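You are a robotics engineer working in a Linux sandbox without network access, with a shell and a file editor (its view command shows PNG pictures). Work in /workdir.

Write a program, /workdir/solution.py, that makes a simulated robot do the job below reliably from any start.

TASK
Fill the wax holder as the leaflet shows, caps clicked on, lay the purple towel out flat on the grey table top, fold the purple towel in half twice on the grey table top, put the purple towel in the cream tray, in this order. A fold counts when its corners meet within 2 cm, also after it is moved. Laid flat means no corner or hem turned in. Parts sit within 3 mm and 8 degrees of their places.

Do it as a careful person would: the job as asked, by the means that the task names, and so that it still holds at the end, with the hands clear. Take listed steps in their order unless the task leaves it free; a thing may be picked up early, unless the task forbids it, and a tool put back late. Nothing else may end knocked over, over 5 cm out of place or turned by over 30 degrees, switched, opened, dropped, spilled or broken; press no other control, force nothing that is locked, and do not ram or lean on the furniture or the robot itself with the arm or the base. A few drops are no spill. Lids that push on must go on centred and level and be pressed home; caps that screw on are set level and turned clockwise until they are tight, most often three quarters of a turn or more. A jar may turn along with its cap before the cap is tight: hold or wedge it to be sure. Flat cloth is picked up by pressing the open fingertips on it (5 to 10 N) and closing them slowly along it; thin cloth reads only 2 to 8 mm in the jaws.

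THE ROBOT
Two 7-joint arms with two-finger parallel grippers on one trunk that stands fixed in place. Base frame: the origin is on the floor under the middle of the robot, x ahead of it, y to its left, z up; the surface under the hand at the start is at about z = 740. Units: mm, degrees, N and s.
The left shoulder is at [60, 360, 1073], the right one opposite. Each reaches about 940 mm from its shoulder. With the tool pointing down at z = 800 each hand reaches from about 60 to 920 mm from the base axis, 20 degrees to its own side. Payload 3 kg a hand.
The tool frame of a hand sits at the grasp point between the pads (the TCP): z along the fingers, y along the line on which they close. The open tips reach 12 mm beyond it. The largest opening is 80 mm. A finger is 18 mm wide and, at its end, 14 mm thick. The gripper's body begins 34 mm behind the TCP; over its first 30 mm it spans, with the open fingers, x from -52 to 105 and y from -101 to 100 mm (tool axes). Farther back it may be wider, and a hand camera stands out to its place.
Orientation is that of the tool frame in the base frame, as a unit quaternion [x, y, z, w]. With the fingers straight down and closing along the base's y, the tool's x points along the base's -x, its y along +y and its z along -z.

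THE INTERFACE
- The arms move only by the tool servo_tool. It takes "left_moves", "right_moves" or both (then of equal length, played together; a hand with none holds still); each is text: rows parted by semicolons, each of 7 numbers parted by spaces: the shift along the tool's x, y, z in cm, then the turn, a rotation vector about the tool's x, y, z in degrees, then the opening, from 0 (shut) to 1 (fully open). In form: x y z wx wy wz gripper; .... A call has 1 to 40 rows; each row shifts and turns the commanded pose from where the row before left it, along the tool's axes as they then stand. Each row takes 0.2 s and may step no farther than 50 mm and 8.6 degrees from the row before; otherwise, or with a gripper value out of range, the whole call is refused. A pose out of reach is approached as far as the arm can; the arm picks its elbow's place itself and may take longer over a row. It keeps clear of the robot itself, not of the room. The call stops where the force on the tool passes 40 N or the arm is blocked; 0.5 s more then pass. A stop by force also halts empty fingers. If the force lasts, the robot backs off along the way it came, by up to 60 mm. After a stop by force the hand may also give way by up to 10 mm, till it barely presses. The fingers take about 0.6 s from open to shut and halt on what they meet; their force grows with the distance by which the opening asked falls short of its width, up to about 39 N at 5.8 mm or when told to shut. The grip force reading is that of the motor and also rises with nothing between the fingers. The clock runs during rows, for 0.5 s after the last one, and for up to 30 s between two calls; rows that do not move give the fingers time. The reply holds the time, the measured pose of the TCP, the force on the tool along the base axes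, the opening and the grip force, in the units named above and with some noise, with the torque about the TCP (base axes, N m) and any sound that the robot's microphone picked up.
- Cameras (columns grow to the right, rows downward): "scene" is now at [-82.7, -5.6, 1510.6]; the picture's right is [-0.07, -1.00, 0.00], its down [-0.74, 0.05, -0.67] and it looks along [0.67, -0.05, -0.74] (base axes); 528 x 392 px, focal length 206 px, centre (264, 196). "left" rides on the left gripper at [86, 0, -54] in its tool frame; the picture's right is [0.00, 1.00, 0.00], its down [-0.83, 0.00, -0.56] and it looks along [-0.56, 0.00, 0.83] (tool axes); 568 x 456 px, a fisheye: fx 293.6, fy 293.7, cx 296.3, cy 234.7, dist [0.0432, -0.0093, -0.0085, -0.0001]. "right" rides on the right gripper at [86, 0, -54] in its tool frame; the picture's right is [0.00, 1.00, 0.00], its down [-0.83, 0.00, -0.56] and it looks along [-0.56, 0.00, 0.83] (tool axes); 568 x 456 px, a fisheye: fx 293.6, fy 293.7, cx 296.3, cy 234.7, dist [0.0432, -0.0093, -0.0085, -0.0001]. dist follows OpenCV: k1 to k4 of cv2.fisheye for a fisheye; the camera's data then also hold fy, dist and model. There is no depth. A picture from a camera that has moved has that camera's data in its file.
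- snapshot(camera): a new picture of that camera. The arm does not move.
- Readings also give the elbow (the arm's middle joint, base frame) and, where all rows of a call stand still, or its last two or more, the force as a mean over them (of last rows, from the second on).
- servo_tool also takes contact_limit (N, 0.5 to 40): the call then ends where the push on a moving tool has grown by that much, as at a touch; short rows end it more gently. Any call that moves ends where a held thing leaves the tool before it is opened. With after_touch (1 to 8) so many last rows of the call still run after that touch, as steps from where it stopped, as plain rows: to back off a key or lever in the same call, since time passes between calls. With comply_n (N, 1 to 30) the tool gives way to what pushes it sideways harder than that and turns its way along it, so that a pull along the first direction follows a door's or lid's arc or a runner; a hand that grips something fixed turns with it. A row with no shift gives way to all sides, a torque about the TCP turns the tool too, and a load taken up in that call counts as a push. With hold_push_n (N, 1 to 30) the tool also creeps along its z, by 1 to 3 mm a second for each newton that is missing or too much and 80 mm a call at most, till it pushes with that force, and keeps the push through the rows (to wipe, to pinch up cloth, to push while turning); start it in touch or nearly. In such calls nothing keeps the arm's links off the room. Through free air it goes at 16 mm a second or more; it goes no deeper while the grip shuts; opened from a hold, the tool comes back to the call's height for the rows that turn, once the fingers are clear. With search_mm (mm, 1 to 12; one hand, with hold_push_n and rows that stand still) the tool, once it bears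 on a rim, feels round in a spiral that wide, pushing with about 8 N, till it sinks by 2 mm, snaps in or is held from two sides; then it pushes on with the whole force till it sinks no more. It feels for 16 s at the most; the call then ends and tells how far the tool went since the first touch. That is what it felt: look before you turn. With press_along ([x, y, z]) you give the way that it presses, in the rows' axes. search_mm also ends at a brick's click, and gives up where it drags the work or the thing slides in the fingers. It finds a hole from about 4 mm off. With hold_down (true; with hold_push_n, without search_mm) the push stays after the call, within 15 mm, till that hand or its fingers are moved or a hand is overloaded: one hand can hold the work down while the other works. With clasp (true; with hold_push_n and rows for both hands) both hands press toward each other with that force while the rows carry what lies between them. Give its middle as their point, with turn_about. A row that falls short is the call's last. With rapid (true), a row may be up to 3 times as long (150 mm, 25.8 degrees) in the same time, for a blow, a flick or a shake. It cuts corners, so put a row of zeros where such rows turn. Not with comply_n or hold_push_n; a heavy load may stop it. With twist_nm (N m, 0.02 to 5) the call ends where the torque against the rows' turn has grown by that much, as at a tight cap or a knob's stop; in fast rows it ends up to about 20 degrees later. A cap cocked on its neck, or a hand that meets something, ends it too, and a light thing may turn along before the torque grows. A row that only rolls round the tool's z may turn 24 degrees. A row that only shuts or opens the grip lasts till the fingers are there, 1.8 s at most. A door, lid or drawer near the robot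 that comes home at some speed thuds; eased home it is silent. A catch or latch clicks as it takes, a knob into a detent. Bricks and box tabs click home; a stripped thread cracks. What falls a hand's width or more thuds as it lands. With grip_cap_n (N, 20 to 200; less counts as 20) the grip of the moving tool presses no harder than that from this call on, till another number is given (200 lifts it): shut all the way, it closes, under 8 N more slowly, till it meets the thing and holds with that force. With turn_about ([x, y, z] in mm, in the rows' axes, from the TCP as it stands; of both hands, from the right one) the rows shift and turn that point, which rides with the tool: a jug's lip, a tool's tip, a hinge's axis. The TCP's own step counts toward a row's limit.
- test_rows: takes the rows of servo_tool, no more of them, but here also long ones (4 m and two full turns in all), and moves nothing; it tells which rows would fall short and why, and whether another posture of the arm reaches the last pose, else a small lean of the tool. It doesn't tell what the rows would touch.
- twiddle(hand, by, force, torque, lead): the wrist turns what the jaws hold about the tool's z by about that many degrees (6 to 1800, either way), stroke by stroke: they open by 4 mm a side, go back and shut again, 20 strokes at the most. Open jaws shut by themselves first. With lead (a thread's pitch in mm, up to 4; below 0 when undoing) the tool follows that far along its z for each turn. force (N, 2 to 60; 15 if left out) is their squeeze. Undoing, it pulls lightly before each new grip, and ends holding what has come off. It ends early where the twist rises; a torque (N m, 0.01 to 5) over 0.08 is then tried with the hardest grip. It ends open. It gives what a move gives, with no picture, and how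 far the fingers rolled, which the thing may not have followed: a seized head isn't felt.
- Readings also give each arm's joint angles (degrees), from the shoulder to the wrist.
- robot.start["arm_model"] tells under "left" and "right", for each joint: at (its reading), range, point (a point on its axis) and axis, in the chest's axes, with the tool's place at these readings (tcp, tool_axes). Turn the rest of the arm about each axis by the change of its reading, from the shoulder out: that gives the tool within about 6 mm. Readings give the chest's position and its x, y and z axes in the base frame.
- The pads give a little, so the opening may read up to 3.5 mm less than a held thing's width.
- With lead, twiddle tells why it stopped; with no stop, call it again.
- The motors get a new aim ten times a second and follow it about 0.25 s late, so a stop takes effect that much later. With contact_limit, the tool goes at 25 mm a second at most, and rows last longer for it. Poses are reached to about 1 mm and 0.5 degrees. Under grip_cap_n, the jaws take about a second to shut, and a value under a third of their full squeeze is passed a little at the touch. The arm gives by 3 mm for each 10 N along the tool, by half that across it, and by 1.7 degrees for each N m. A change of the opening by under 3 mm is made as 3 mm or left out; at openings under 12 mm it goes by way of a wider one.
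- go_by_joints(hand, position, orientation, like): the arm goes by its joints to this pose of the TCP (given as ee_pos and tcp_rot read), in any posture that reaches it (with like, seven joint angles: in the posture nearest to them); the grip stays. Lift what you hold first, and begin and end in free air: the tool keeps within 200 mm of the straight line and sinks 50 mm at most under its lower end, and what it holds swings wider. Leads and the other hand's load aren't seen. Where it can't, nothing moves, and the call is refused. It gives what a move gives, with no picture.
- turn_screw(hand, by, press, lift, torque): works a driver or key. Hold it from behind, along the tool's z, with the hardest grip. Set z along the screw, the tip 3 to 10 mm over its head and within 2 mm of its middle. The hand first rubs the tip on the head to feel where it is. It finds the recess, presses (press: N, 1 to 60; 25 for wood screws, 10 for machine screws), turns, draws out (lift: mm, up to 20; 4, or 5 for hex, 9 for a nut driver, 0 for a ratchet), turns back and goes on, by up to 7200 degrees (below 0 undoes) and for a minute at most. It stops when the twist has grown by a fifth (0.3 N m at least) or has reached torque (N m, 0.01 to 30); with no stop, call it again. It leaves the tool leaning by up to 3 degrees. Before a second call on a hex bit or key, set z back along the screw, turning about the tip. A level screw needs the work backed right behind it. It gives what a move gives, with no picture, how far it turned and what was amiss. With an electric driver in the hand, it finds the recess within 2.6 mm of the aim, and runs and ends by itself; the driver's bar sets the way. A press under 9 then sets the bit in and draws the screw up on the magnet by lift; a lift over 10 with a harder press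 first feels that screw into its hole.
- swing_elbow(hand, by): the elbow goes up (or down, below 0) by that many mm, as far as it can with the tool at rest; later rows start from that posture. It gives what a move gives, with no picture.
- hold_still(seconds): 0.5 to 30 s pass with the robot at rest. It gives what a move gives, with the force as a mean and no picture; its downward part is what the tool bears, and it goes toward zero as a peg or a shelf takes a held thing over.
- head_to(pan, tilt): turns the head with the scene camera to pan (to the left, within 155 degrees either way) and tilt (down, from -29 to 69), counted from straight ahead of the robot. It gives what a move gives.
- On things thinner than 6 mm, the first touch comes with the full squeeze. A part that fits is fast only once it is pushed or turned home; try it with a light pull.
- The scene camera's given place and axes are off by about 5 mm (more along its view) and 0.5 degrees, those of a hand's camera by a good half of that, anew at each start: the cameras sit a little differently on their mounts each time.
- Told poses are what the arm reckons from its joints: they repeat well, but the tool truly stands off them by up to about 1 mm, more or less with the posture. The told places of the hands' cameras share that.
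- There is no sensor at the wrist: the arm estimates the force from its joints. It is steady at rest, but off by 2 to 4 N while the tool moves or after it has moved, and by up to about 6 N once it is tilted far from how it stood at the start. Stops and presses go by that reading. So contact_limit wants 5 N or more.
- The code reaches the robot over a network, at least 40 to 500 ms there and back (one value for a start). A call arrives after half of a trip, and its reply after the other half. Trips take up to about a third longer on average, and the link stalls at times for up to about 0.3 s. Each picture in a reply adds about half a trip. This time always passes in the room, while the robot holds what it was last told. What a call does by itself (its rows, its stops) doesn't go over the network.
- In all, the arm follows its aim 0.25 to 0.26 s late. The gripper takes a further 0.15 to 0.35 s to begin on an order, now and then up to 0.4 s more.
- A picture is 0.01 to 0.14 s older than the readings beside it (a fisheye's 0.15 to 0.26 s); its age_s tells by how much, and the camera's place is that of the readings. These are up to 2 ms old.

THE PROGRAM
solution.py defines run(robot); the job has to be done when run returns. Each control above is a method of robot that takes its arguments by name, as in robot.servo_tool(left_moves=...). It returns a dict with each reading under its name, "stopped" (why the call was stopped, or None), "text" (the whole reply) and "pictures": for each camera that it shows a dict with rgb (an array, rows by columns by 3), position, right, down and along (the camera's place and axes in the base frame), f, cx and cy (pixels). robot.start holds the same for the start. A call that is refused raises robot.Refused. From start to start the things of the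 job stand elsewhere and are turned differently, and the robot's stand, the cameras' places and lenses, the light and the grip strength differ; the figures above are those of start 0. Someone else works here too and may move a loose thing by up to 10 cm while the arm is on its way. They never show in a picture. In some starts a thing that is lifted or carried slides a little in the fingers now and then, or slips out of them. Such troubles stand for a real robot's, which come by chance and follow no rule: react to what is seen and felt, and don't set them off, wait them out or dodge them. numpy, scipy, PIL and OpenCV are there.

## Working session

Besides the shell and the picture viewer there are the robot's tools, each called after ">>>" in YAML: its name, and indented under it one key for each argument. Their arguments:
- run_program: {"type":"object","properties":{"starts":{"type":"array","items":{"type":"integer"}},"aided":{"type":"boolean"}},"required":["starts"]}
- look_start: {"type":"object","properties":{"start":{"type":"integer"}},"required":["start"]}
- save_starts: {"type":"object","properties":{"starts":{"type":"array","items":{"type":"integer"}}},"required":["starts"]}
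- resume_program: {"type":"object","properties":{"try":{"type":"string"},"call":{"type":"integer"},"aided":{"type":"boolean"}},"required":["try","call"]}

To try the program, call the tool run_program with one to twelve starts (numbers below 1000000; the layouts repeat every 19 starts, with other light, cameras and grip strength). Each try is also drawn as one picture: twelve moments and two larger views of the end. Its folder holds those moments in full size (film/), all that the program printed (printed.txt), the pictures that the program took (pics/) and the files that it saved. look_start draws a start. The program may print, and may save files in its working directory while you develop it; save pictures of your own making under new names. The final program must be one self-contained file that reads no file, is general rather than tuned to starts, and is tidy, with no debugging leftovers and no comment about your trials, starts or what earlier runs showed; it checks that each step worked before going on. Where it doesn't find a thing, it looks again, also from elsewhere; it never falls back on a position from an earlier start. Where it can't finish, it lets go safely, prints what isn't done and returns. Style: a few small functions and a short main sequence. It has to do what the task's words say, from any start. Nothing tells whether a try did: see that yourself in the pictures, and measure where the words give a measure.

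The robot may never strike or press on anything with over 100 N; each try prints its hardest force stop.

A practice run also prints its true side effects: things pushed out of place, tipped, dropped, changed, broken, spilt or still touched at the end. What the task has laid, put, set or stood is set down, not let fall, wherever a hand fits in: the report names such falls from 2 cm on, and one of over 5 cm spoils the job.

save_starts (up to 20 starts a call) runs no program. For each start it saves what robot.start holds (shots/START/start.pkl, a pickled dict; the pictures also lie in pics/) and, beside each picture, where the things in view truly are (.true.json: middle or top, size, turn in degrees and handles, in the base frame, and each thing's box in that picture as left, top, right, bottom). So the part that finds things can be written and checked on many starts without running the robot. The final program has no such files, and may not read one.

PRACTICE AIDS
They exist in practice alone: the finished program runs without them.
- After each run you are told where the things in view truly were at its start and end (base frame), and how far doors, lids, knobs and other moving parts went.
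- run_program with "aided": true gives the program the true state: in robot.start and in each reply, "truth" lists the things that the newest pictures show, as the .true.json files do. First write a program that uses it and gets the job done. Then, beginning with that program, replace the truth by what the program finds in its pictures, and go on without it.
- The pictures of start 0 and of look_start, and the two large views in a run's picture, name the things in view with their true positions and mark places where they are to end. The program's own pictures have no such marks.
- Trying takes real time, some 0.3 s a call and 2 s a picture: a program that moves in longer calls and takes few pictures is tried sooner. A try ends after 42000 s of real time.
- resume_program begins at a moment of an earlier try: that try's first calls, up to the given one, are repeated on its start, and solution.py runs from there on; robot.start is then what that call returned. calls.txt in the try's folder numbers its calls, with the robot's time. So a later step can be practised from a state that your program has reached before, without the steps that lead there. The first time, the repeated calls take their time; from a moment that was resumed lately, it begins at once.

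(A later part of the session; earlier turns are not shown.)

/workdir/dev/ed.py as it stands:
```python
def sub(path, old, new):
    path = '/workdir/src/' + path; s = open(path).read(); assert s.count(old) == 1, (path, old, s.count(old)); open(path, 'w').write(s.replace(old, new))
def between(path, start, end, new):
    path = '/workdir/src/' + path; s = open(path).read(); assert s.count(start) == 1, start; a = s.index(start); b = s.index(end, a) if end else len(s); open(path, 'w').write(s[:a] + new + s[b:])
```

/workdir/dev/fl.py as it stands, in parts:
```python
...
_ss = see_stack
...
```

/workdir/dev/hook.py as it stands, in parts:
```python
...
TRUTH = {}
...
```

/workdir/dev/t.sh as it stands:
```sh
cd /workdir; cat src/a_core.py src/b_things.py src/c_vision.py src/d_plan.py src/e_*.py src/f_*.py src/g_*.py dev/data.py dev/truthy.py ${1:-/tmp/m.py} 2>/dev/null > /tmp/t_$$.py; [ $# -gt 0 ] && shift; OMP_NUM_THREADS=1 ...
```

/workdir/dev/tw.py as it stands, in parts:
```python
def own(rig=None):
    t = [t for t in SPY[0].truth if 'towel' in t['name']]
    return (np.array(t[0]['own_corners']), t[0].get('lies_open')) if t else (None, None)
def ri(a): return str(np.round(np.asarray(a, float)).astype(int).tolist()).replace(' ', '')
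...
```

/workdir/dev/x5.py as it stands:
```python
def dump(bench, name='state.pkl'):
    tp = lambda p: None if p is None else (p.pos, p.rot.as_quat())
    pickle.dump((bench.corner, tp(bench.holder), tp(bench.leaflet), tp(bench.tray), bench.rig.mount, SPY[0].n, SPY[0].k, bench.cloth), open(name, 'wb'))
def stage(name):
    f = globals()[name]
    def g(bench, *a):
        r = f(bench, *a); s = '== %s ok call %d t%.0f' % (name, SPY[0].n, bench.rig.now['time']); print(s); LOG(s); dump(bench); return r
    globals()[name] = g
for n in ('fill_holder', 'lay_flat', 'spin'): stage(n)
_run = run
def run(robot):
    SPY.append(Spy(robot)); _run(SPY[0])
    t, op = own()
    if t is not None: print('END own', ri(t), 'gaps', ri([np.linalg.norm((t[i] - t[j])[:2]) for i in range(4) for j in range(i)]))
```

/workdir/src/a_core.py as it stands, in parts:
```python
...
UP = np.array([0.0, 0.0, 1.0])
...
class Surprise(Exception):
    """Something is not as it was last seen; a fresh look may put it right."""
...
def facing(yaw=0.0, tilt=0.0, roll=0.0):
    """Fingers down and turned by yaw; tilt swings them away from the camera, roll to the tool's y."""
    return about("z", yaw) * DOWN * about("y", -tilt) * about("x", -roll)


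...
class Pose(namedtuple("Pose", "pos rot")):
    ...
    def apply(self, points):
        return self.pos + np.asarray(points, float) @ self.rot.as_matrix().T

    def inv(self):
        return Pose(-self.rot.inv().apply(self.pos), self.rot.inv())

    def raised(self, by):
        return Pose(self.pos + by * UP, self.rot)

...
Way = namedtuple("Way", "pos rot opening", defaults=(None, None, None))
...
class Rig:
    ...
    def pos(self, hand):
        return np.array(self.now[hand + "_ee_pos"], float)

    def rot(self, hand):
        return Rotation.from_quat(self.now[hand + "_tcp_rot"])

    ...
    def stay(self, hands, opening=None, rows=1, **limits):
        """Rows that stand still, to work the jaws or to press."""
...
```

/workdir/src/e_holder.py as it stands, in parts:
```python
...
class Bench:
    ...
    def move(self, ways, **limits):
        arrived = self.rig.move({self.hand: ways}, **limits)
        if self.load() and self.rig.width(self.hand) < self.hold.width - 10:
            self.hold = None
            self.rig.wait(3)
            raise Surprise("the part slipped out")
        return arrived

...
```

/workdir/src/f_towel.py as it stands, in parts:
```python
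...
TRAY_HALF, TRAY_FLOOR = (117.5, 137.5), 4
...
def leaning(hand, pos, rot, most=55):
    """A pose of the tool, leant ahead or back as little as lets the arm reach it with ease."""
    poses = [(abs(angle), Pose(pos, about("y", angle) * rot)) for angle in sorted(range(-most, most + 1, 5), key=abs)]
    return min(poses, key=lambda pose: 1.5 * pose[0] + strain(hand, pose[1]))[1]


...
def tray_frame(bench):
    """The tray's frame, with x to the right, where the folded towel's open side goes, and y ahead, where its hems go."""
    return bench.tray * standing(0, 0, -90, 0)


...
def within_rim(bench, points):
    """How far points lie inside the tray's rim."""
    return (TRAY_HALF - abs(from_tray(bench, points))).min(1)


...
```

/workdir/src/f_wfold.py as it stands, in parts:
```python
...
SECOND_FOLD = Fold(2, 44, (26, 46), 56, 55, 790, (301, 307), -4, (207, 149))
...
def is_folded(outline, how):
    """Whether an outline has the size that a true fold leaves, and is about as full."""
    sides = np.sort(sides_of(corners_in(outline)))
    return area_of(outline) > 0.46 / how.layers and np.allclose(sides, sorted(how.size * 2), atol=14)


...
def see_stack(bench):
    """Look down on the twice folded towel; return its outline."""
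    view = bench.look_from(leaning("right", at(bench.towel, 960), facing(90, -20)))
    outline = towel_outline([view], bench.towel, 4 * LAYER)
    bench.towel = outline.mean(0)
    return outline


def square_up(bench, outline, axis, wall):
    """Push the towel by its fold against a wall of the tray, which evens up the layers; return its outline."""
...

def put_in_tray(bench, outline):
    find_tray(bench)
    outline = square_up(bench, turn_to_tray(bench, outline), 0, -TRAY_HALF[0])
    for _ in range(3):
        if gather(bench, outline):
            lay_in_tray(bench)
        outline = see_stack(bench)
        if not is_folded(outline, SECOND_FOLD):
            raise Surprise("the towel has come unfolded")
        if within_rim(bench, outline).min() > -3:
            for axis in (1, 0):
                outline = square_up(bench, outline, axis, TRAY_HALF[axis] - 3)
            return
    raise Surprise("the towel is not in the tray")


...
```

View /workdir/dev/a.png

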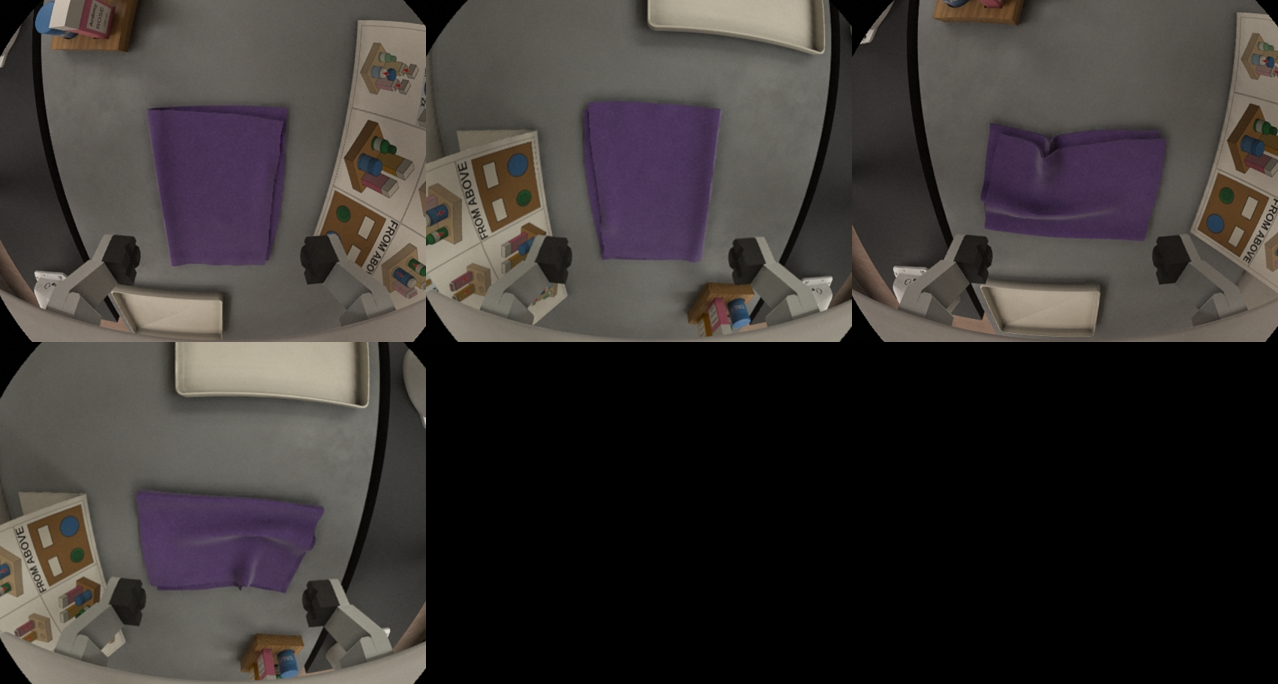

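```bash
cd /workdir && PYTHONPATH=dev python3 - <<'E'
from ed import *
sub('f_wfold.py','''def put_in_tray(bench, outline):''','''def stroke(bench):
    """Stroke the top layer toward the open side, since it lies too high for the tray's wall to even it up."""
    rig, frame = bench.rig, tray_frame(bench)
    start = leaning("right", frame.apply([55, 88, 30]), frame.rot * facing(180), 30)
    if rig.move({"right": [Way(*start.raised(80), 20), Way(*start.raised(25))]}):
        rig.move({"right": [Way(*start)]}, step=5, contact_limit=5)
        rig.stay(["right"], rows=4, hold_push_n=2)
        rig.move({"right": [Way(rig.pos("right") + frame.rot.apply([14, -3, 0]))]}, step=3, hold_push_n=2)
        rig.move({"right": [Way(rig.pos("right") + 80 * UP)]}, step=10)


def still_folded(bench):
    outline = see_stack(bench)
    if not is_folded(outline, SECOND_FOLD):
        raise Surprise("the towel has come unfolded")
    return outline


def even_up(bench, outline):
    """Bring the corners of the towel together in the tray's corner."""
    for axis in (1, 0):
        outline = square_up(bench, outline, axis, TRAY_HALF[axis] - 3)
    for _ in range(3):
        stroke(bench)
    still_folded(bench)


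def put_in_tray(bench, outline):''')
sub('f_wfold.py','''        outline = see_stack(bench)
        if not is_folded(outline, SECOND_FOLD):
            raise Surprise("the towel has come unfolded")
        if within_rim(bench, outline).min() > -3:
            for axis in (1, 0):
                outline = square_up(bench, outline, axis, TRAY_HALF[axis] - 3)
            return
''','''        outline = still_folded(bench)
        if within_rim(bench, outline).min() > -3:
            return even_up(bench, outline)
''')
E
cat > dev/x26.py <<'E'
def show(bench):
    _ss(bench); t = own()[0]
    if t is None: return
    p = tray_frame(bench).inv().apply(t); p = p[np.argsort(p[:, 2])]
    print(ri(p), 'gap %.0f' % max(np.linalg.norm((a - b)[:2]) for a in p for b in p), 'tray', ri(tray_frame(bench).inv().apply(TRUTH['cream tray'][0]['centre'])[:2]))
_stroke = stroke
def stroke(bench):
    _stroke(bench); show(bench)
E
sh dev/t.sh dev/dry.py | tail -3; sh dev/b.sh dev/tw.py dev/fl.py dev/x5.py dev/x26.py; grep -n "_ss\|def see_stack" -A3 dev/fl.py | head -30
```

```text
dry ok 122
dry ok 123
56:_ss = see_stack
57:def see_stack(bench):
58:    import sys; o = _ss(bench); t = own()[0]; f = tray_frame(bench); p = f.inv().apply(np.insert(o, 2, 740, axis=1))[:, :2]
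59-    if t is not None: s = ' %s %s z%s %s%s' % (sys._getframe(1).f_code.co_name[:6], stack(TRAYM(bench)), ri(t[ORDER or slice(None), 2] - t[:, 2].min())[3:-1], ri(p.min(0)), ri(p.max(0))); print(s); LOG(s)
60-    return o
61-_ga = gather
```

>>> run_program:
  starts: [392,393,402,403,404,405,406,407,408,409,410,413]
  aided: true

```text
start 392: the program ran to its end; ended at 1613 s after 919 calls; force stops 3, the hardest at 59 N; side effects: none; picture: runs/115_start392/film.png
truly, at the start (base frame, mm): wooden holder middle [448.0, 165.0, 757.0], turned -1.0 degrees; yellow wax cartridge middle [567.0, 313.0, 800.0], turned -175.0 degrees; pink wax cartridge middle [760.0, 365.0, 800.0], turned -33.0 degrees; green oil bottle middle [639.0, 441.0, 788.0], turned -133.0 degrees; blue talc shaker middle [692.0, 276.0, 780.0], turned -173.0 degrees; cartridge cap middle [809.0, 297.0, 753.0], turned 166.0 degrees; cartridge cap middle [625.0, 125.0, 753.0], turned -76.0 degrees; talc cap middle [446.0, 298.0, 748.0], turned 98.0 degrees; purple towel middle [500.0, -66.0, 769.0], its own corners [[436.0, -130.0, 743.0], [536.0, -70.0, 744.0], [603.0, 44.0, 754.0], [366.0, -45.0, 743.0]], 27% lying open; grey table top top [660.0, -50.0, 740.0], turned -90.0 degrees; cream tray inside top [465.0, -385.0, 744.0], turned -90.0 degrees; cream tray middle [465.0, -385.0, 754.0], turned -90.0 degrees; waxing leaflet middle [808.0, 13.0, 873.0], turned -91.0 degrees
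truly, at the end (base frame, mm): wooden holder middle [448.0, 165.0, 757.0], turned -1.0 degrees; yellow wax cartridge middle [412.0, 196.0, 806.0], turned 179.0 degrees; pink wax cartridge middle [484.0, 196.0, 806.0], turned 179.0 degrees; green oil bottle middle [412.0, 139.0, 794.0], turned 163.0 degrees; blue talc shaker middle [484.0, 138.0, 786.0], turned -94.0 degrees; cartridge cap middle [412.0, 196.0, 859.0], turned 179.0 degrees; cartridge cap middle [484.0, 196.0, 859.0], turned -1.0 degrees; talc cap middle [484.0, 138.0, 825.0], turned 128.0 degrees; purple towel middle [490.0, -456.0, 757.0], its own corners [[586.0, -530.0, 768.0], [584.0, -523.0, 747.0], [580.0, -528.0, 747.0], [577.0, -530.0, 751.0]], 25% lying open; grey table top top [660.0, -50.0, 740.0], turned -90.0 degrees; cream tray inside top [463.0, -409.0, 744.0], turned -94.0 degrees; cream tray middle [463.0, -409.0, 754.0], turned -94.0 degrees
== fill_holder ok call 262 t426
== lay_flat ok call 314 t512
F1 w[4.9, 4.6] | l L377 seen[2,1] end[-40,-44] moved[-7,1] err[2,-13] | r L372 seen[1,0] end[-47,19] moved[-3,3] err[-14,-15]
== spin ok call 353 t584
F2 w[7.8, 9.9] pre far[12,-12] near[10,-2] | L248 seen[9,4] mid[10,-14] end[-28,-27] moved[1,-1] | ib,it,ot [[10,-10],[20,-7],[10,-2]] max 22
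 turn_t ib,it,ot [[11,-10],[18,-7],[6,-4]] max 19 z5,10,25 [-349,-107][-176,108]
 square ib,it,ot [[5,-11],[5,-9],[0,-4]] max 12 z4,10,40 [-271,-121][-119,100]
 gather at call 403
 still_ ib,it,ot [[0,5],[9,10],[-5,17]] max 18 z5,9,17 [-58,-106][100,106]
 square ib,it,ot [[-1,5],[9,10],[-5,16]] max 17 z5,8,17 [-58,-71][103,141]
 square ib,it,ot [[-3,6],[1,10],[-7,16]] max 17 z4,9,29 [-38,-76][113,139]
[[118,115,7],[115,121,11],[118,125,18],[114,129,43]] gap 15 tray [4,1]
[[123,113,7],[121,118,11],[123,123,18],[124,126,45]] gap 13 tray [9,0]
[[123,112,7],[121,117,15],[123,122,22],[128,123,50]] gap 12 tray [9,0]
 still_ ib,it,ot [[-2,5],[0,10],[5,11]] max 12 z8,15,43 [-31,-82][129,139]
 is_folded False [149,209,133,201] 0.241
looking again: the towel has come unfolded
looking again: the towel's corner can't be taken
looking again: the towel's corner can't be taken
== lay_flat ok call 765 t1324
F1 w[3.2, 4.6] | l L393 seen[-1,1] end[-31,-42] moved[-5,3] err[-10,-16] | r L374 seen[2,0] end[-44,17] moved[-1,3] err[-11,-12]
== spin ok call 806 t1401
F2 w[6.4, 6.7] pre far[14,-9] near[13,-13] | L256 seen[8,5] mid[10,-13] end[-24,-27] moved[0,0] | ib,it,ot [[10,-14],[17,-16],[5,-5]] max 23
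 turn_t ib,it,ot [[11,-13],[18,-16],[5,-6]] max 24 z4,9,18 [-347,-106][-173,104]
 square ib,it,ot [[8,-13],[9,-17],[3,-5]] max 19 z3,9,27 [-268,-118][-120,103]
 gather at call 856
 still_ ib,it,ot [[14,-4],[21,-4],[11,8]] max 22 z1,6,12 [-66,-112][100,111]
 square ib,it,ot [[14,-3],[20,-3],[10,4]] max 20 z1,6,10 [-65,-66][99,145]
 square ib,it,ot [[5,-3],[8,-6],[7,2]] max 10 z0,4,17 [-34,-79][115,142]
[[111,130,7],[116,126,7],[119,122,11],[118,131,27]] gap 11 tray [6,0]
[[119,127,7],[124,123,7],[126,120,11],[126,129,28]] gap 10 tray [11,0]
[[126,124,7],[131,120,7],[133,117,11],[133,126,28]] gap 10 tray [16,0]
 still_ ib,it,ot [[5,-4],[7,-7],[7,2]] max 10 z0,4,21 [-24,-83][136,140]
done
END own [[586,-530,768],[584,-523,747],[580,-528,747],[577,-530,751]] gaps [7,6,6,9,10,4]

start 393: the program ran to its end; ended at 1815 s after 937 calls; force stops 0; side effects: none; picture: runs/115_start393/film.png
truly, at the start (base frame, mm): wooden holder middle [492.0, 270.0, 757.0], turned -67.0 degrees; yellow wax cartridge middle [788.0, 397.0, 800.0], turned 38.0 degrees; pink wax cartridge middle [626.0, 200.0, 800.0], turned -89.0 degrees; green oil bottle middle [683.0, 386.0, 788.0], turned 30.0 degrees; blue talc shaker middle [759.0, 37.0, 780.0], turned -96.0 degrees; cartridge cap middle [618.0, 69.0, 753.0], turned 160.0 degrees; cartridge cap middle [684.0, 127.0, 753.0], turned -116.0 degrees; talc cap middle [700.0, 275.0, 748.0], turned 158.0 degrees; purple towel middle [587.0, -129.0, 770.0], its own corners [[518.0, -179.0, 743.0], [623.0, -124.0, 744.0], [696.0, -17.0, 757.0], [454.0, -90.0, 744.0]], 26% lying open; grey table top top [760.0, -100.0, 740.0], turned -90.0 degrees; cream tray inside top [565.0, -435.0, 744.0], turned -90.0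 degrees; cream tray middle [565.0, -435.0, 754.0], turned -90.0 degrees
truly, at the end (base frame, mm): wooden holder middle [493.0, 270.0, 757.0], turned -67.0 degrees; yellow wax cartridge middle [509.0, 316.0, 806.0], turned -67.0 degrees; pink wax cartridge middle [537.0, 250.0, 806.0], turned -67.0 degrees; green oil bottle middle [456.0, 292.0, 794.0], turned 91.0 degrees; blue talc shaker middle [484.0, 227.0, 786.0], turned 8.0 degrees; cartridge cap middle [537.0, 250.0, 859.0], turned 113.0 degrees; cartridge cap middle [509.0, 316.0, 859.0], turned -67.0 degrees; talc cap middle [484.0, 227.0, 825.0], turned -97.0 degrees; purple towel middle [595.0, -494.0, 760.0], its own corners [[677.0, -580.0, 782.0], [682.0, -566.0, 776.0], [648.0, -554.0, 747.0], [694.0, -559.0, 786.0]], 24% lying open; grey table top top [760.0, -100.0, 740.0], turned -90.0 degrees; cream tray inside top [565.0, -443.0, 744.0], turned -91.0 degrees; cream tray middle [565.0, -443.0, 754.0], turned -91.0 degrees
looking again: the part slipped out
looking again: the pink cartridge had to be moved
looking again: the pink cartridge had to be moved
== fill_holder ok call 353 t680
== lay_flat ok call 397 t759
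F1 w[4.4, 4.8] | l L381 seen[1,1] end[-38,-43] moved[-1,0] err[2,-16] | r L381 seen[1,-1] end[-39,17] moved[-4,0] err[-6,-11]
== spin ok call 436 t830
F2 w[6.3, 9.9] pre far[12,-5] near[16,3] | L253 seen[6,7] mid[10,-7] end[-29,-24] moved[5,-1] | ib,it,ot [[10,-5],[13,-8],[1,-4]] max 15
 turn_t ib,it,ot [[12,-4],[14,-7],[2,-5]] max 16 z5,11,25 [-341,-109][-177,100]
 square ib,it,ot [[11,-5],[14,-8],[1,-5]] max 16 z6,11,24 [-273,-111][-119,98]
 gather at call 484
 still_ ib,it,ot [[4,6],[8,4],[-6,9]] max 15 z4,9,25 [-63,-106][92,110]
 square ib,it,ot [[3,6],[7,4],[-7,9]] max 15 z4,10,24 [-67,-69][90,137]
 square ib,it,ot [[4,6],[7,4],[-6,9]] max 14 z4,9,23 [-40,-75][116,136]
[[115,121,7],[116,130,10],[116,124,19],[108,128,42]] gap 10 tray [2,0]
[[120,121,7],[117,129,11],[120,122,19],[116,123,48]] gap 9 tray [5,-1]
[[122,120,7],[119,128,15],[123,120,22],[122,118,55]] gap 10 tray [7,-1]
 still_ ib,it,ot [[-3,8],[1,0],[0,-2]] max 10 z8,15,48 [-30,-86][124,135]
 is_folded False [144,206,132,203] 0.237
looking again: the towel has come unfolded
== lay_flat ok call 787 t1533
F1 w[4.0, 3.2] | l L397 seen[-1,2] end[-28,-41] moved[-1,-1] err[-10,-9] | r L384 seen[1,1] end[-37,17] moved[-5,0] err[-6,-3]
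== spin ok call 826 t1609
F2 w[7.4, 11.8] pre far[5,-7] near[7,-11] | L249 seen[5,5] mid[5,-9] end[-34,-26] moved[-1,0] | ib,it,ot [[5,-8],[20,-15],[7,-2]] max 26
 turn_t ib,it,ot [[6,-9],[20,-15],[4,-3]] max 25 z7,11,26 [-347,-111][-177,104]
 square ib,it,ot [[5,-9],[10,-16],[1,-2]] max 19 z7,11,31 [-268,-114][-120,101]
 gather at call 874
 still_ ib,it,ot [[-4,34],[9,37],[-8,45]] max 46 z3,21,25 [-57,-116][101,102]
 square ib,it,ot [[-3,41],[9,43],[-7,46]] max 47 z6,24,24 [-55,-66][103,139]
 square ib,it,ot [[4,35],[12,38],[-3,42]] max 42 z1,16,15 [-37,-71][116,138]
[[114,83,7],[114,125,13],[111,130,28],[128,119,34]] gap 47 tray [1,-1]
[[114,85,7],[118,121,33],[133,116,40],[114,131,42]] gap 46 tray [1,-1]
[[113,84,7],[124,118,36],[138,113,42],[117,130,46]] gap 46 tray [3,0]
 still_ ib,it,ot [[12,34],[26,29],[5,46]] max 46 z29,35,39 [-30,-80][139,140]
done
END own [[677,-580,782],[682,-566,776],[648,-554,747],[694,-559,786]] gaps [15,39,36,27,14,46]

start 402: the program ran to its end; ended at 700 s after 400 calls; force stops 0; side effects: none; picture: runs/115_start402/film.png
truly, at the start (base frame, mm): wooden holder middle [683.0, 332.0, 757.0], turned 180.0 degrees; yellow wax cartridge middle [648.0, 213.0, 800.0], turned 64.0 degrees; pink wax cartridge middle [575.0, 416.0, 800.0], turned 74.0 degrees; green oil bottle middle [639.0, 540.0, 788.0], turned -2.0 degrees; blue talc shaker middle [744.0, 202.0, 780.0], turned -41.0 degrees; cartridge cap middle [826.0, 214.0, 753.0], turned -140.0 degrees; cartridge cap middle [563.0, 168.0, 753.0], turned -81.0 degrees; talc cap middle [824.0, 387.0, 748.0], turned 146.0 degrees; purple towel middle [628.0, -24.0, 770.0], its own corners [[558.0, -80.0, 743.0], [665.0, -28.0, 744.0], [741.0, 82.0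, 754.0], [500.0, 17.0, 744.0]], 27% lying open; grey table top top [810.0, 0.0, 740.0], turned -90.0 degrees; cream tray inside top [615.0, -335.0, 744.0], turned -90.0 degrees; cream tray middle [615.0, -335.0, 754.0], turned -90.0 degrees
truly, at the end (base frame, mm): wooden holder middle [684.0, 332.0, 757.0], turned 180.0 degrees; yellow wax cartridge middle [721.0, 301.0, 806.0], turned 180.0 degrees; pink wax cartridge middle [648.0, 300.0, 806.0], turned -180.0 degrees; green oil bottle middle [721.0, 358.0, 794.0], turned -64.0 degrees; blue talc shaker middle [649.0, 358.0, 786.0], turned 112.0 degrees; cartridge cap middle [648.0, 300.0, 859.0], turned -180.0 degrees; cartridge cap middle [721.0, 301.0, 859.0], turned -1.0 degrees; talc cap middle [649.0, 358.0, 825.0], turned -107.0 degrees; purple towel middle [639.0, -393.0, 759.0], its own corners [[725.0, -460.0, 747.0], [733.0, -469.0, 787.0], [725.0, -463.0, 757.0], [727.0, -463.0, 751.0]], 25% lying open; grey table top top [810.0, 0.0, 740.0], turned -90.0 degrees; cream tray inside top [614.0, -348.0, 744.0], turned -92.0 degrees; cream tray middle [614.0, -348.0, 754.0], turned -92.0 degrees
== fill_holder ok call 198 t329
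== lay_flat ok call 250 t418
F1 w[3.0, 4.6] | l L378 seen[2,0] end[-39,-44] moved[-4,1] err[-2,-19] | r L377 seen[0,-1] end[-44,17] moved[-2,0] err[-14,-12]
== spin ok call 289 t491
F2 w[7.1, 12.2] pre far[14,-12] near[19,-4] | L251 seen[11,4] mid[10,-13] end[-21,-27] moved[0,1] | ib,it,ot [[10,-9],[22,-8],[15,-4]] max 23
 turn_t ib,it,ot [[12,-9],[23,-7],[17,-3]] max 24 z5,8,26 [-345,-108][-178,107]
 square ib,it,ot [[9,-10],[10,-9],[7,-5]] max 13 z3,8,42 [-269,-120][-116,102]
 gather at call 337
 still_ ib,it,ot [[5,3],[15,0],[6,13]] max 16 z6,9,21 [-63,-108][100,111]
 square ib,it,ot [[5,2],[15,0],[6,12]] max 15 z6,9,21 [-65,-83][103,138]
 square ib,it,ot [[4,2],[9,-1],[4,11]] max 13 z5,8,26 [-38,-81][112,138]
[[110,117,7],[114,119,11],[114,117,17],[115,126,44]] gap 10 tray [2,1]
[[117,114,7],[120,117,11],[120,114,17],[125,123,46]] gap 12 tray [6,1]
[[125,111,7],[128,113,11],[128,111,17],[134,119,47]] gap 12 tray [13,0]
 still_ ib,it,ot [[3,2],[3,0],[9,8]] max 12 z4,10,40 [-26,-88][136,135]
done
END own [[725,-460,747],[733,-469,787],[725,-463,757],[727,-463,751]] gaps [12,3,10,4,8,2]

start 403: the program ran to its end; ended at 2487 s after 1213 calls; force stops 2, the hardest at 51 N; side effects: none; picture: runs/115_start403/film.png
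truly, at the start (base frame, mm): wooden holder middle [592.0, 266.0, 757.0], turned 142.0 degrees; yellow wax cartridge middle [572.0, 105.0, 800.0], turned -87.0 degrees; pink wax cartridge middle [636.0, 99.0, 800.0], turned -173.0 degrees; green oil bottle middle [639.0, 435.0, 788.0], turned 152.0 degrees; blue talc shaker middle [881.0, 86.0, 780.0], turned -55.0 degrees; cartridge cap middle [744.0, 124.0, 753.0], turned 27.0 degrees; cartridge cap middle [737.0, 258.0, 753.0], turned -62.0 degrees; talc cap middle [808.0, 297.0, 748.0], turned 152.0 degrees; purple towel middle [643.0, -114.0, 770.0], its own corners [[589.0, -187.0, 743.0], [670.0, -99.0, 743.0], [703.0, 32.0, 756.0], [521.0, -140.0, 743.0]], 25% lying open; grey table top top [810.0, -100.0, 740.0], turned -90.0 degrees; cream tray inside top [615.0, -435.0, 744.0], turned -90.0 degrees; cream tray middle [615.0, -435.0, 754.0], turned -90.0 degrees
truly, at the end (base frame, mm): wooden holder middle [592.0, 266.0, 757.0], turned 142.0 degrees; yellow wax cartridge middle [602.0, 218.0, 806.0], turned 142.0 degrees; pink wax cartridge middle [545.0, 263.0, 806.0], turned 142.0 degrees; green oil bottle middle [636.0, 263.0, 794.0], turned 56.0 degrees; blue talc shaker middle [581.0, 308.0, 786.0], turned 168.0 degrees; cartridge cap middle [602.0, 218.0, 859.0], turned 142.0 degrees; cartridge cap middle [545.0, 263.0, 859.0], turned -38.0 degrees; talc cap middle [581.0, 308.0, 825.0], turned 171.0 degrees; purple towel middle [639.0, -519.0, 758.0], its own corners [[730.0, -596.0, 787.0], [731.0, -588.0, 747.0], [728.0, -588.0, 752.0], [726.0, -593.0, 747.0]], 24% lying open; grey table top top [810.0, -100.0, 740.0], turned -90.0 degrees; cream tray inside top [611.0, -470.0, 744.0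], turned -95.0 degrees; cream tray middle [611.0, -470.0, 754.0], turned -95.0 degrees
0,39]] gap 9 tray [10,-1]
[[117,128,7],[121,127,12],[124,126,18],[121,128,49]] gap 7 tray [10,-1]
 still_ ib,it,ot [[4,-1],[7,-2],[4,0]] max 7 z5,11,42 [-28,-80][126,140]
 is_folded False [147,210,132,209] 0.243
looking again: the towel has come unfolded
== lay_flat ok call 629 t1277
F1 w[4.6, 4.6] | l L382 seen[1,0] end[-36,-43] moved[-2,0] err[3,-17] | r L380 seen[1,-1] end[-40,16] moved[-4,0] err[-5,-12]
== spin ok call 670 t1364
F2 w[6.1, 7.2] pre far[13,-2] near[15,3] | L262 seen[12,8] mid[12,-6] end[-11,-25] moved[1,1] | ib,it,ot [[11,-5],[29,-2],[3,3]] max 29
 turn_t ib,it,ot [[12,-6],[26,-3],[2,1]] max 26 z5,9,20 [-349,-101][-178,109]
 square ib,it,ot [[3,-7],[8,-4],[4,1]] max 9 z5,4,24 [-268,-117][-117,103]
 gather at call 718
 still_ ib,it,ot [[11,-9],[27,-9],[9,-10]] max 29 z3,3,20 [-57,-107][110,104]
 square ib,it,ot [[11,-4],[26,-4],[8,-2]] max 26 z2,1,21 [-52,-70][112,143]
 square ib,it,ot [[4,-5],[10,-5],[6,-4]] max 11 z6,0,33 [-32,-83][113,141]
[[116,127,7],[107,132,13],[111,127,14],[113,126,50]] gap 10 tray [4,0]
[[119,125,8],[115,125,15],[110,130,15],[118,123,55]] gap 11 tray [6,0]
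[[123,124,9],[118,124,16],[114,128,16],[122,121,56]] gap 11 tray [9,-1]
 still_ ib,it,ot [[4,-4],[9,-4],[8,-7]] max 11 z7,0,47 [-28,-88][125,139]
 is_folded False [146,214,131,208] 0.243
looking again: the towel has come unfolded
looking again: the towel's corner can't be taken
== lay_flat ok call 1047 t2147
F1 w[3.0, 3.8] | l L395 seen[3,0] end[-23,-43] moved[-1,-1] err[-2,-16] | r L398 seen[3,-1] end[-23,16] moved[-4,0] err[-5,-13]
== spin ok call 1086 t2230
F2 w[6.5, 6.5] pre far[12,-4] near[15,-3] | L255 seen[8,4] mid[7,-6] end[-24,-27] moved[1,0] | ib,it,ot [[7,-7],[31,-13],[8,-4]] max 34
 turn_t ib,it,ot [[6,-6],[31,-10],[8,-5]] max 32 z5,7,24 [-350,-104][-178,106]
 square ib,it,ot [[1,-7],[7,-12],[4,-5]] max 13 z5,0,37 [-270,-119][-117,105]
 gather at call 1150
 still_ ib,it,ot [[7,-3],[27,-4],[14,5]] max 28 z4,2,19 [-56,-110][110,106]
 square ib,it,ot [[7,-3],[26,-4],[12,0]] max 26 z4,2,19 [-51,-64][111,143]
 square ib,it,ot [[3,-2],[8,-4],[10,2]] max 10 z5,0,25 [-31,-80][115,141]
[[111,130,7],[118,127,7],[114,127,11],[122,131,37]] gap 11 tray [5,0]
[[120,128,7],[127,123,7],[122,125,11],[129,127,44]] gap 9 tray [11,-1]
[[127,125,7],[133,120,7],[128,122,12],[135,125,47]] gap 8 tray [16,-1]
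 still_ ib,it,ot [[0,-3],[5,-5],[8,-1]] max 8 z5,0,40 [-21,-86][137,138]
done
END own [[730,-596,787],[731,-588,747],[728,-588,752],[726,-593,747]] gaps [8,8,3,5,7,5]

start 404: the program ran to its end; ended at 3147 s after 1538 calls; force stops 1, the hardest at 42 N; side effects: none; picture: runs/115_start404/film.png
truly, at the start (base frame, mm): wooden holder middle [491.0, 291.0, 757.0], turned -64.0 degrees; yellow wax cartridge middle [608.0, 157.0, 800.0], turned -6.0 degrees; pink wax cartridge middle [742.0, 61.0, 800.0], turned -97.0 degrees; green oil bottle middle [549.0, 69.0, 788.0], turned 17.0 degrees; blue talc shaker middle [415.0, 141.0, 780.0], turned -137.0 degrees; cartridge cap middle [674.0, 78.0, 753.0], turned -85.0 degrees; cartridge cap middle [629.0, 361.0, 753.0], turned 85.0 degrees; talc cap middle [809.0, 328.0, 748.0], turned -159.0 degrees; purple towel middle [550.0, -185.0, 767.0], its own corners [[502.0, -264.0, 743.0], [585.0, -186.0, 743.0], [636.0, -62.0, 755.0], [418.0, -161.0, 745.0]], 26% lying open; grey table top top [710.0, -150.0, 740.0], turned -90.0 degrees; cream tray inside top [515.0, -485.0, 744.0], turned -90.0 degrees; cream tray middle [515.0, -485.0, 754.0], turned -90.0 degrees
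truly, at the end (base frame, mm): wooden holder middle [492.0, 291.0, 757.0], turned -64.0 degrees; yellow wax cartridge middle [505.0, 338.0, 806.0], turned -64.0 degrees; pink wax cartridge middle [537.0, 273.0, 806.0], turned -64.0 degrees; green oil bottle middle [453.0, 312.0, 794.0], turned 112.0 degrees; blue talc shaker middle [484.0, 247.0, 786.0], turned -43.0 degrees; cartridge cap middle [505.0, 338.0, 859.0], turned -64.0 degrees; cartridge cap middle [537.0, 273.0, 859.0], turned 116.0 degrees; talc cap middle [484.0, 247.0, 825.0], turned -60.0 degrees; purple towel middle [539.0, -559.0, 757.0], its own corners [[627.0, -634.0, 783.0], [620.0, -625.0, 746.0], [634.0, -628.0, 750.0], [633.0, -630.0, 757.0]], 25% lying open; grey table top top [710.0, -150.0, 740.0], turned -90.0 degrees; cream tray inside top [511.0, -510.0, 744.0], turned -94.0 degrees; cream tray middle [511.0, -510.0, 754.0], turned -94.0 degrees
 gap 17 tray [7,-1]
[[115,125,8],[121,123,12],[117,125,17],[111,126,61]] gap 10 tray [7,-1]
 still_ ib,it,ot [[2,0],[6,-2],[-4,1]] max 10 z9,4,53 [-30,-82][122,141]
 is_folded False [145,209,123,205] 0.233
looking again: the towel has come unfolded
looking again: the towel's corner can't be taken
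== lay_flat ok call 769 t1541
F1 w[4.3, 4.9] | l L381 seen[3,-2] end[-33,-45] moved[-3,-1] err[5,-16] | r L381 seen[1,-3] end[-39,15] moved[-3,0] err[-5,-14]
== spin ok call 810 t1629
F2 w[7.0, 13.8] pre far[15,-5] near[16,4] | L254 seen[10,5] mid[9,-6] end[-23,-28] moved[3,0] | ib,it,ot [[8,-2],[24,1],[11,-2]] max 24
 turn_t ib,it,ot [[10,-3],[23,2],[6,1]] max 23 z3,1,17 [-342,-104][-178,101]
 square ib,it,ot [[2,-3],[8,-1],[6,0]] max 8 z6,1,25 [-269,-114][-119,101]
 gather at call 858
 still_ ib,it,ot [[11,-3],[24,-14],[9,-7]] max 28 z4,0,16 [-52,-102][107,109]
 square ib,it,ot [[10,0],[23,-8],[8,-2]] max 24 z5,1,16 [-55,-67][106,138]
 square ib,it,ot [[6,-1],[8,-7],[8,-2]] max 11 z6,0,23 [-31,-73][113,137]
[[118,122,7],[112,128,8],[116,128,12],[120,124,32]] gap 9 tray [5,-1]
[[113,128,7],[118,122,7],[116,128,14],[124,120,45]] gap 14 tray [5,-1]
[[119,121,7],[115,126,8],[118,127,15],[129,118,48]] gap 17 tray [6,-1]
 still_ ib,it,ot [[3,1],[4,-5],[14,-9]] max 17 z8,0,41 [-29,-79][130,136]
 is_folded False [144,202,133,199] 0.231
looking again: the towel has come unfolded
== lay_flat ok call 1386 t2830
F1 w[4.6, 4.6] | l L380 seen[4,-3] end[-33,-46] moved[-6,1] err[10,-17] | r L377 seen[8,-2] end[-30,15] moved[1,2] err[1,-12]
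== spin ok call 1427 t2918
F2 w[5.4, 7.0] pre far[12,2] near[15,9] | L252 seen[14,5] mid[11,-1] end[-17,-27] moved[1,1] | ib,it,ot [[10,-1],[24,-3],[11,-7]] max 24
 turn_t ib,it,ot [[10,-1],[21,-1],[6,-6]] max 21 z5,10,17 [-346,-106][-179,100]
 square ib,it,ot [[7,-1],[11,-4],[3,-7]] max 12 z5,9,29 [-269,-117][-119,100]
 gather at call 1475
 still_ ib,it,ot [[4,14],[13,15],[-2,11]] max 20 z3,8,18 [-59,-106][100,106]
 square ib,it,ot [[6,12],[15,13],[-1,12]] max 19 z3,7,18 [-62,-69][100,137]
 square ib,it,ot [[4,12],[8,12],[1,12]] max 14 z0,4,26 [-35,-78][113,136]
[[115,116,6],[118,129,7],[118,129,13],[115,127,39]] gap 14 tray [5,-1]
[[119,114,6],[122,127,7],[123,126,15],[124,122,41]] gap 14 tray [9,-2]
[[123,111,6],[125,125,10],[127,125,17],[131,119,43]] gap 14 tray [12,-2]
 still_ ib,it,ot [[2,14],[5,13],[9,7]] max 14 z4,11,37 [-25,-85][132,134]
done
END own [[627,-634,783],[620,-625,746],[634,-628,750],[633,-630,757]] gaps [11,9,14,7,14,2]

start 405: the program ran to its end; ended at 3863 s after 2122 calls; force stops 5, the hardest at 55 N; side effects: wx tray was pushed out of place; picture: runs/115_start405/film.png
truly, at the start (base frame, mm): wooden holder middle [366.0, 387.0, 757.0], turned -90.0 degrees; yellow wax cartridge middle [550.0, 378.0, 800.0], turned 96.0 degrees; pink wax cartridge middle [376.0, 239.0, 800.0], turned 179.0 degrees; green oil bottle middle [644.0, 166.0, 788.0], turned 165.0 degrees; blue talc shaker middle [367.0, 534.0, 780.0], turned 45.0 degrees; cartridge cap middle [543.0, 235.0, 753.0], turned -35.0 degrees; cartridge cap middle [698.0, 281.0, 753.0], turned 116.0 degrees; talc cap middle [543.0, 552.0, 748.0], turned 67.0 degrees; purple towel middle [467.0, 20.0, 770.0], its own corners [[388.0, -28.0, 743.0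], [499.0, 10.0, 744.0], [585.0, 123.0, 756.0], [338.0, 65.0, 746.0]], 26% lying open; grey table top top [660.0, 50.0, 740.0], turned -90.0 degrees; cream tray inside top [465.0, -285.0, 744.0], turned -90.0 degrees; cream tray middle [465.0, -285.0, 754.0], turned -90.0 degrees
truly, at the end (base frame, mm): wooden holder middle [366.0, 388.0, 757.0], turned -90.0 degrees; yellow wax cartridge middle [399.0, 424.0, 806.0], turned 90.0 degrees; pink wax cartridge middle [399.0, 352.0, 806.0], turned 90.0 degrees; green oil bottle middle [341.0, 423.0, 794.0], turned -135.0 degrees; blue talc shaker middle [340.0, 353.0, 786.0], turned -106.0 degrees; cartridge cap middle [399.0, 352.0, 859.0], turned -90.0 degrees; cartridge cap middle [399.0, 424.0, 859.0], turned 90.0 degrees; talc cap middle [340.0, 353.0, 825.0], turned -77.0 degrees; purple towel middle [504.0, 19.0, 747.0], its own corners [[297.0, 160.0, 751.0], [303.0, -123.0, 756.0], [705.0, -133.0, 746.0], [711.0, 164.0, 748.0]], 98% lying open; grey table top top [660.0, 50.0, 740.0], turned -90.0 degrees; cream tray inside top [393.0, -181.0, 744.0], turned -99.0 degrees
== fill_holder ok call 303 t559
looking again: the towel's corner can't be taken
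== lay_flat ok call 480 t886
F1 w[2.7, 4.3] | l L394 seen[2,1] end[-24,-43] moved[-1,1] err[-4,-17] | r L381 seen[2,0] end[-39,17] moved[-3,1] err[-4,-14]
== spin ok call 519 t960
F2 w[4.6, 6.6] pre far[13,-4] near[16,-4] | L258 seen[6,4] mid[3,-3] end[-27,-28] moved[0,0] | ib,it,ot [[3,-2],[19,-10],[-8,0]] max 29
 turn_t ib,it,ot [[4,-3],[18,-9],[-5,-2]] max 24 z7,14,24 [-344,-103][-175,106]
 square ib,it,ot [[1,-2],[5,-9],[-8,-1]] max 15 z9,13,29 [-273,-115][-121,104]
 gather at call 567
 still_ ib,it,ot [[4,-3],[17,-5],[3,-1]] max 18 z7,11,20 [-61,-111][103,105]
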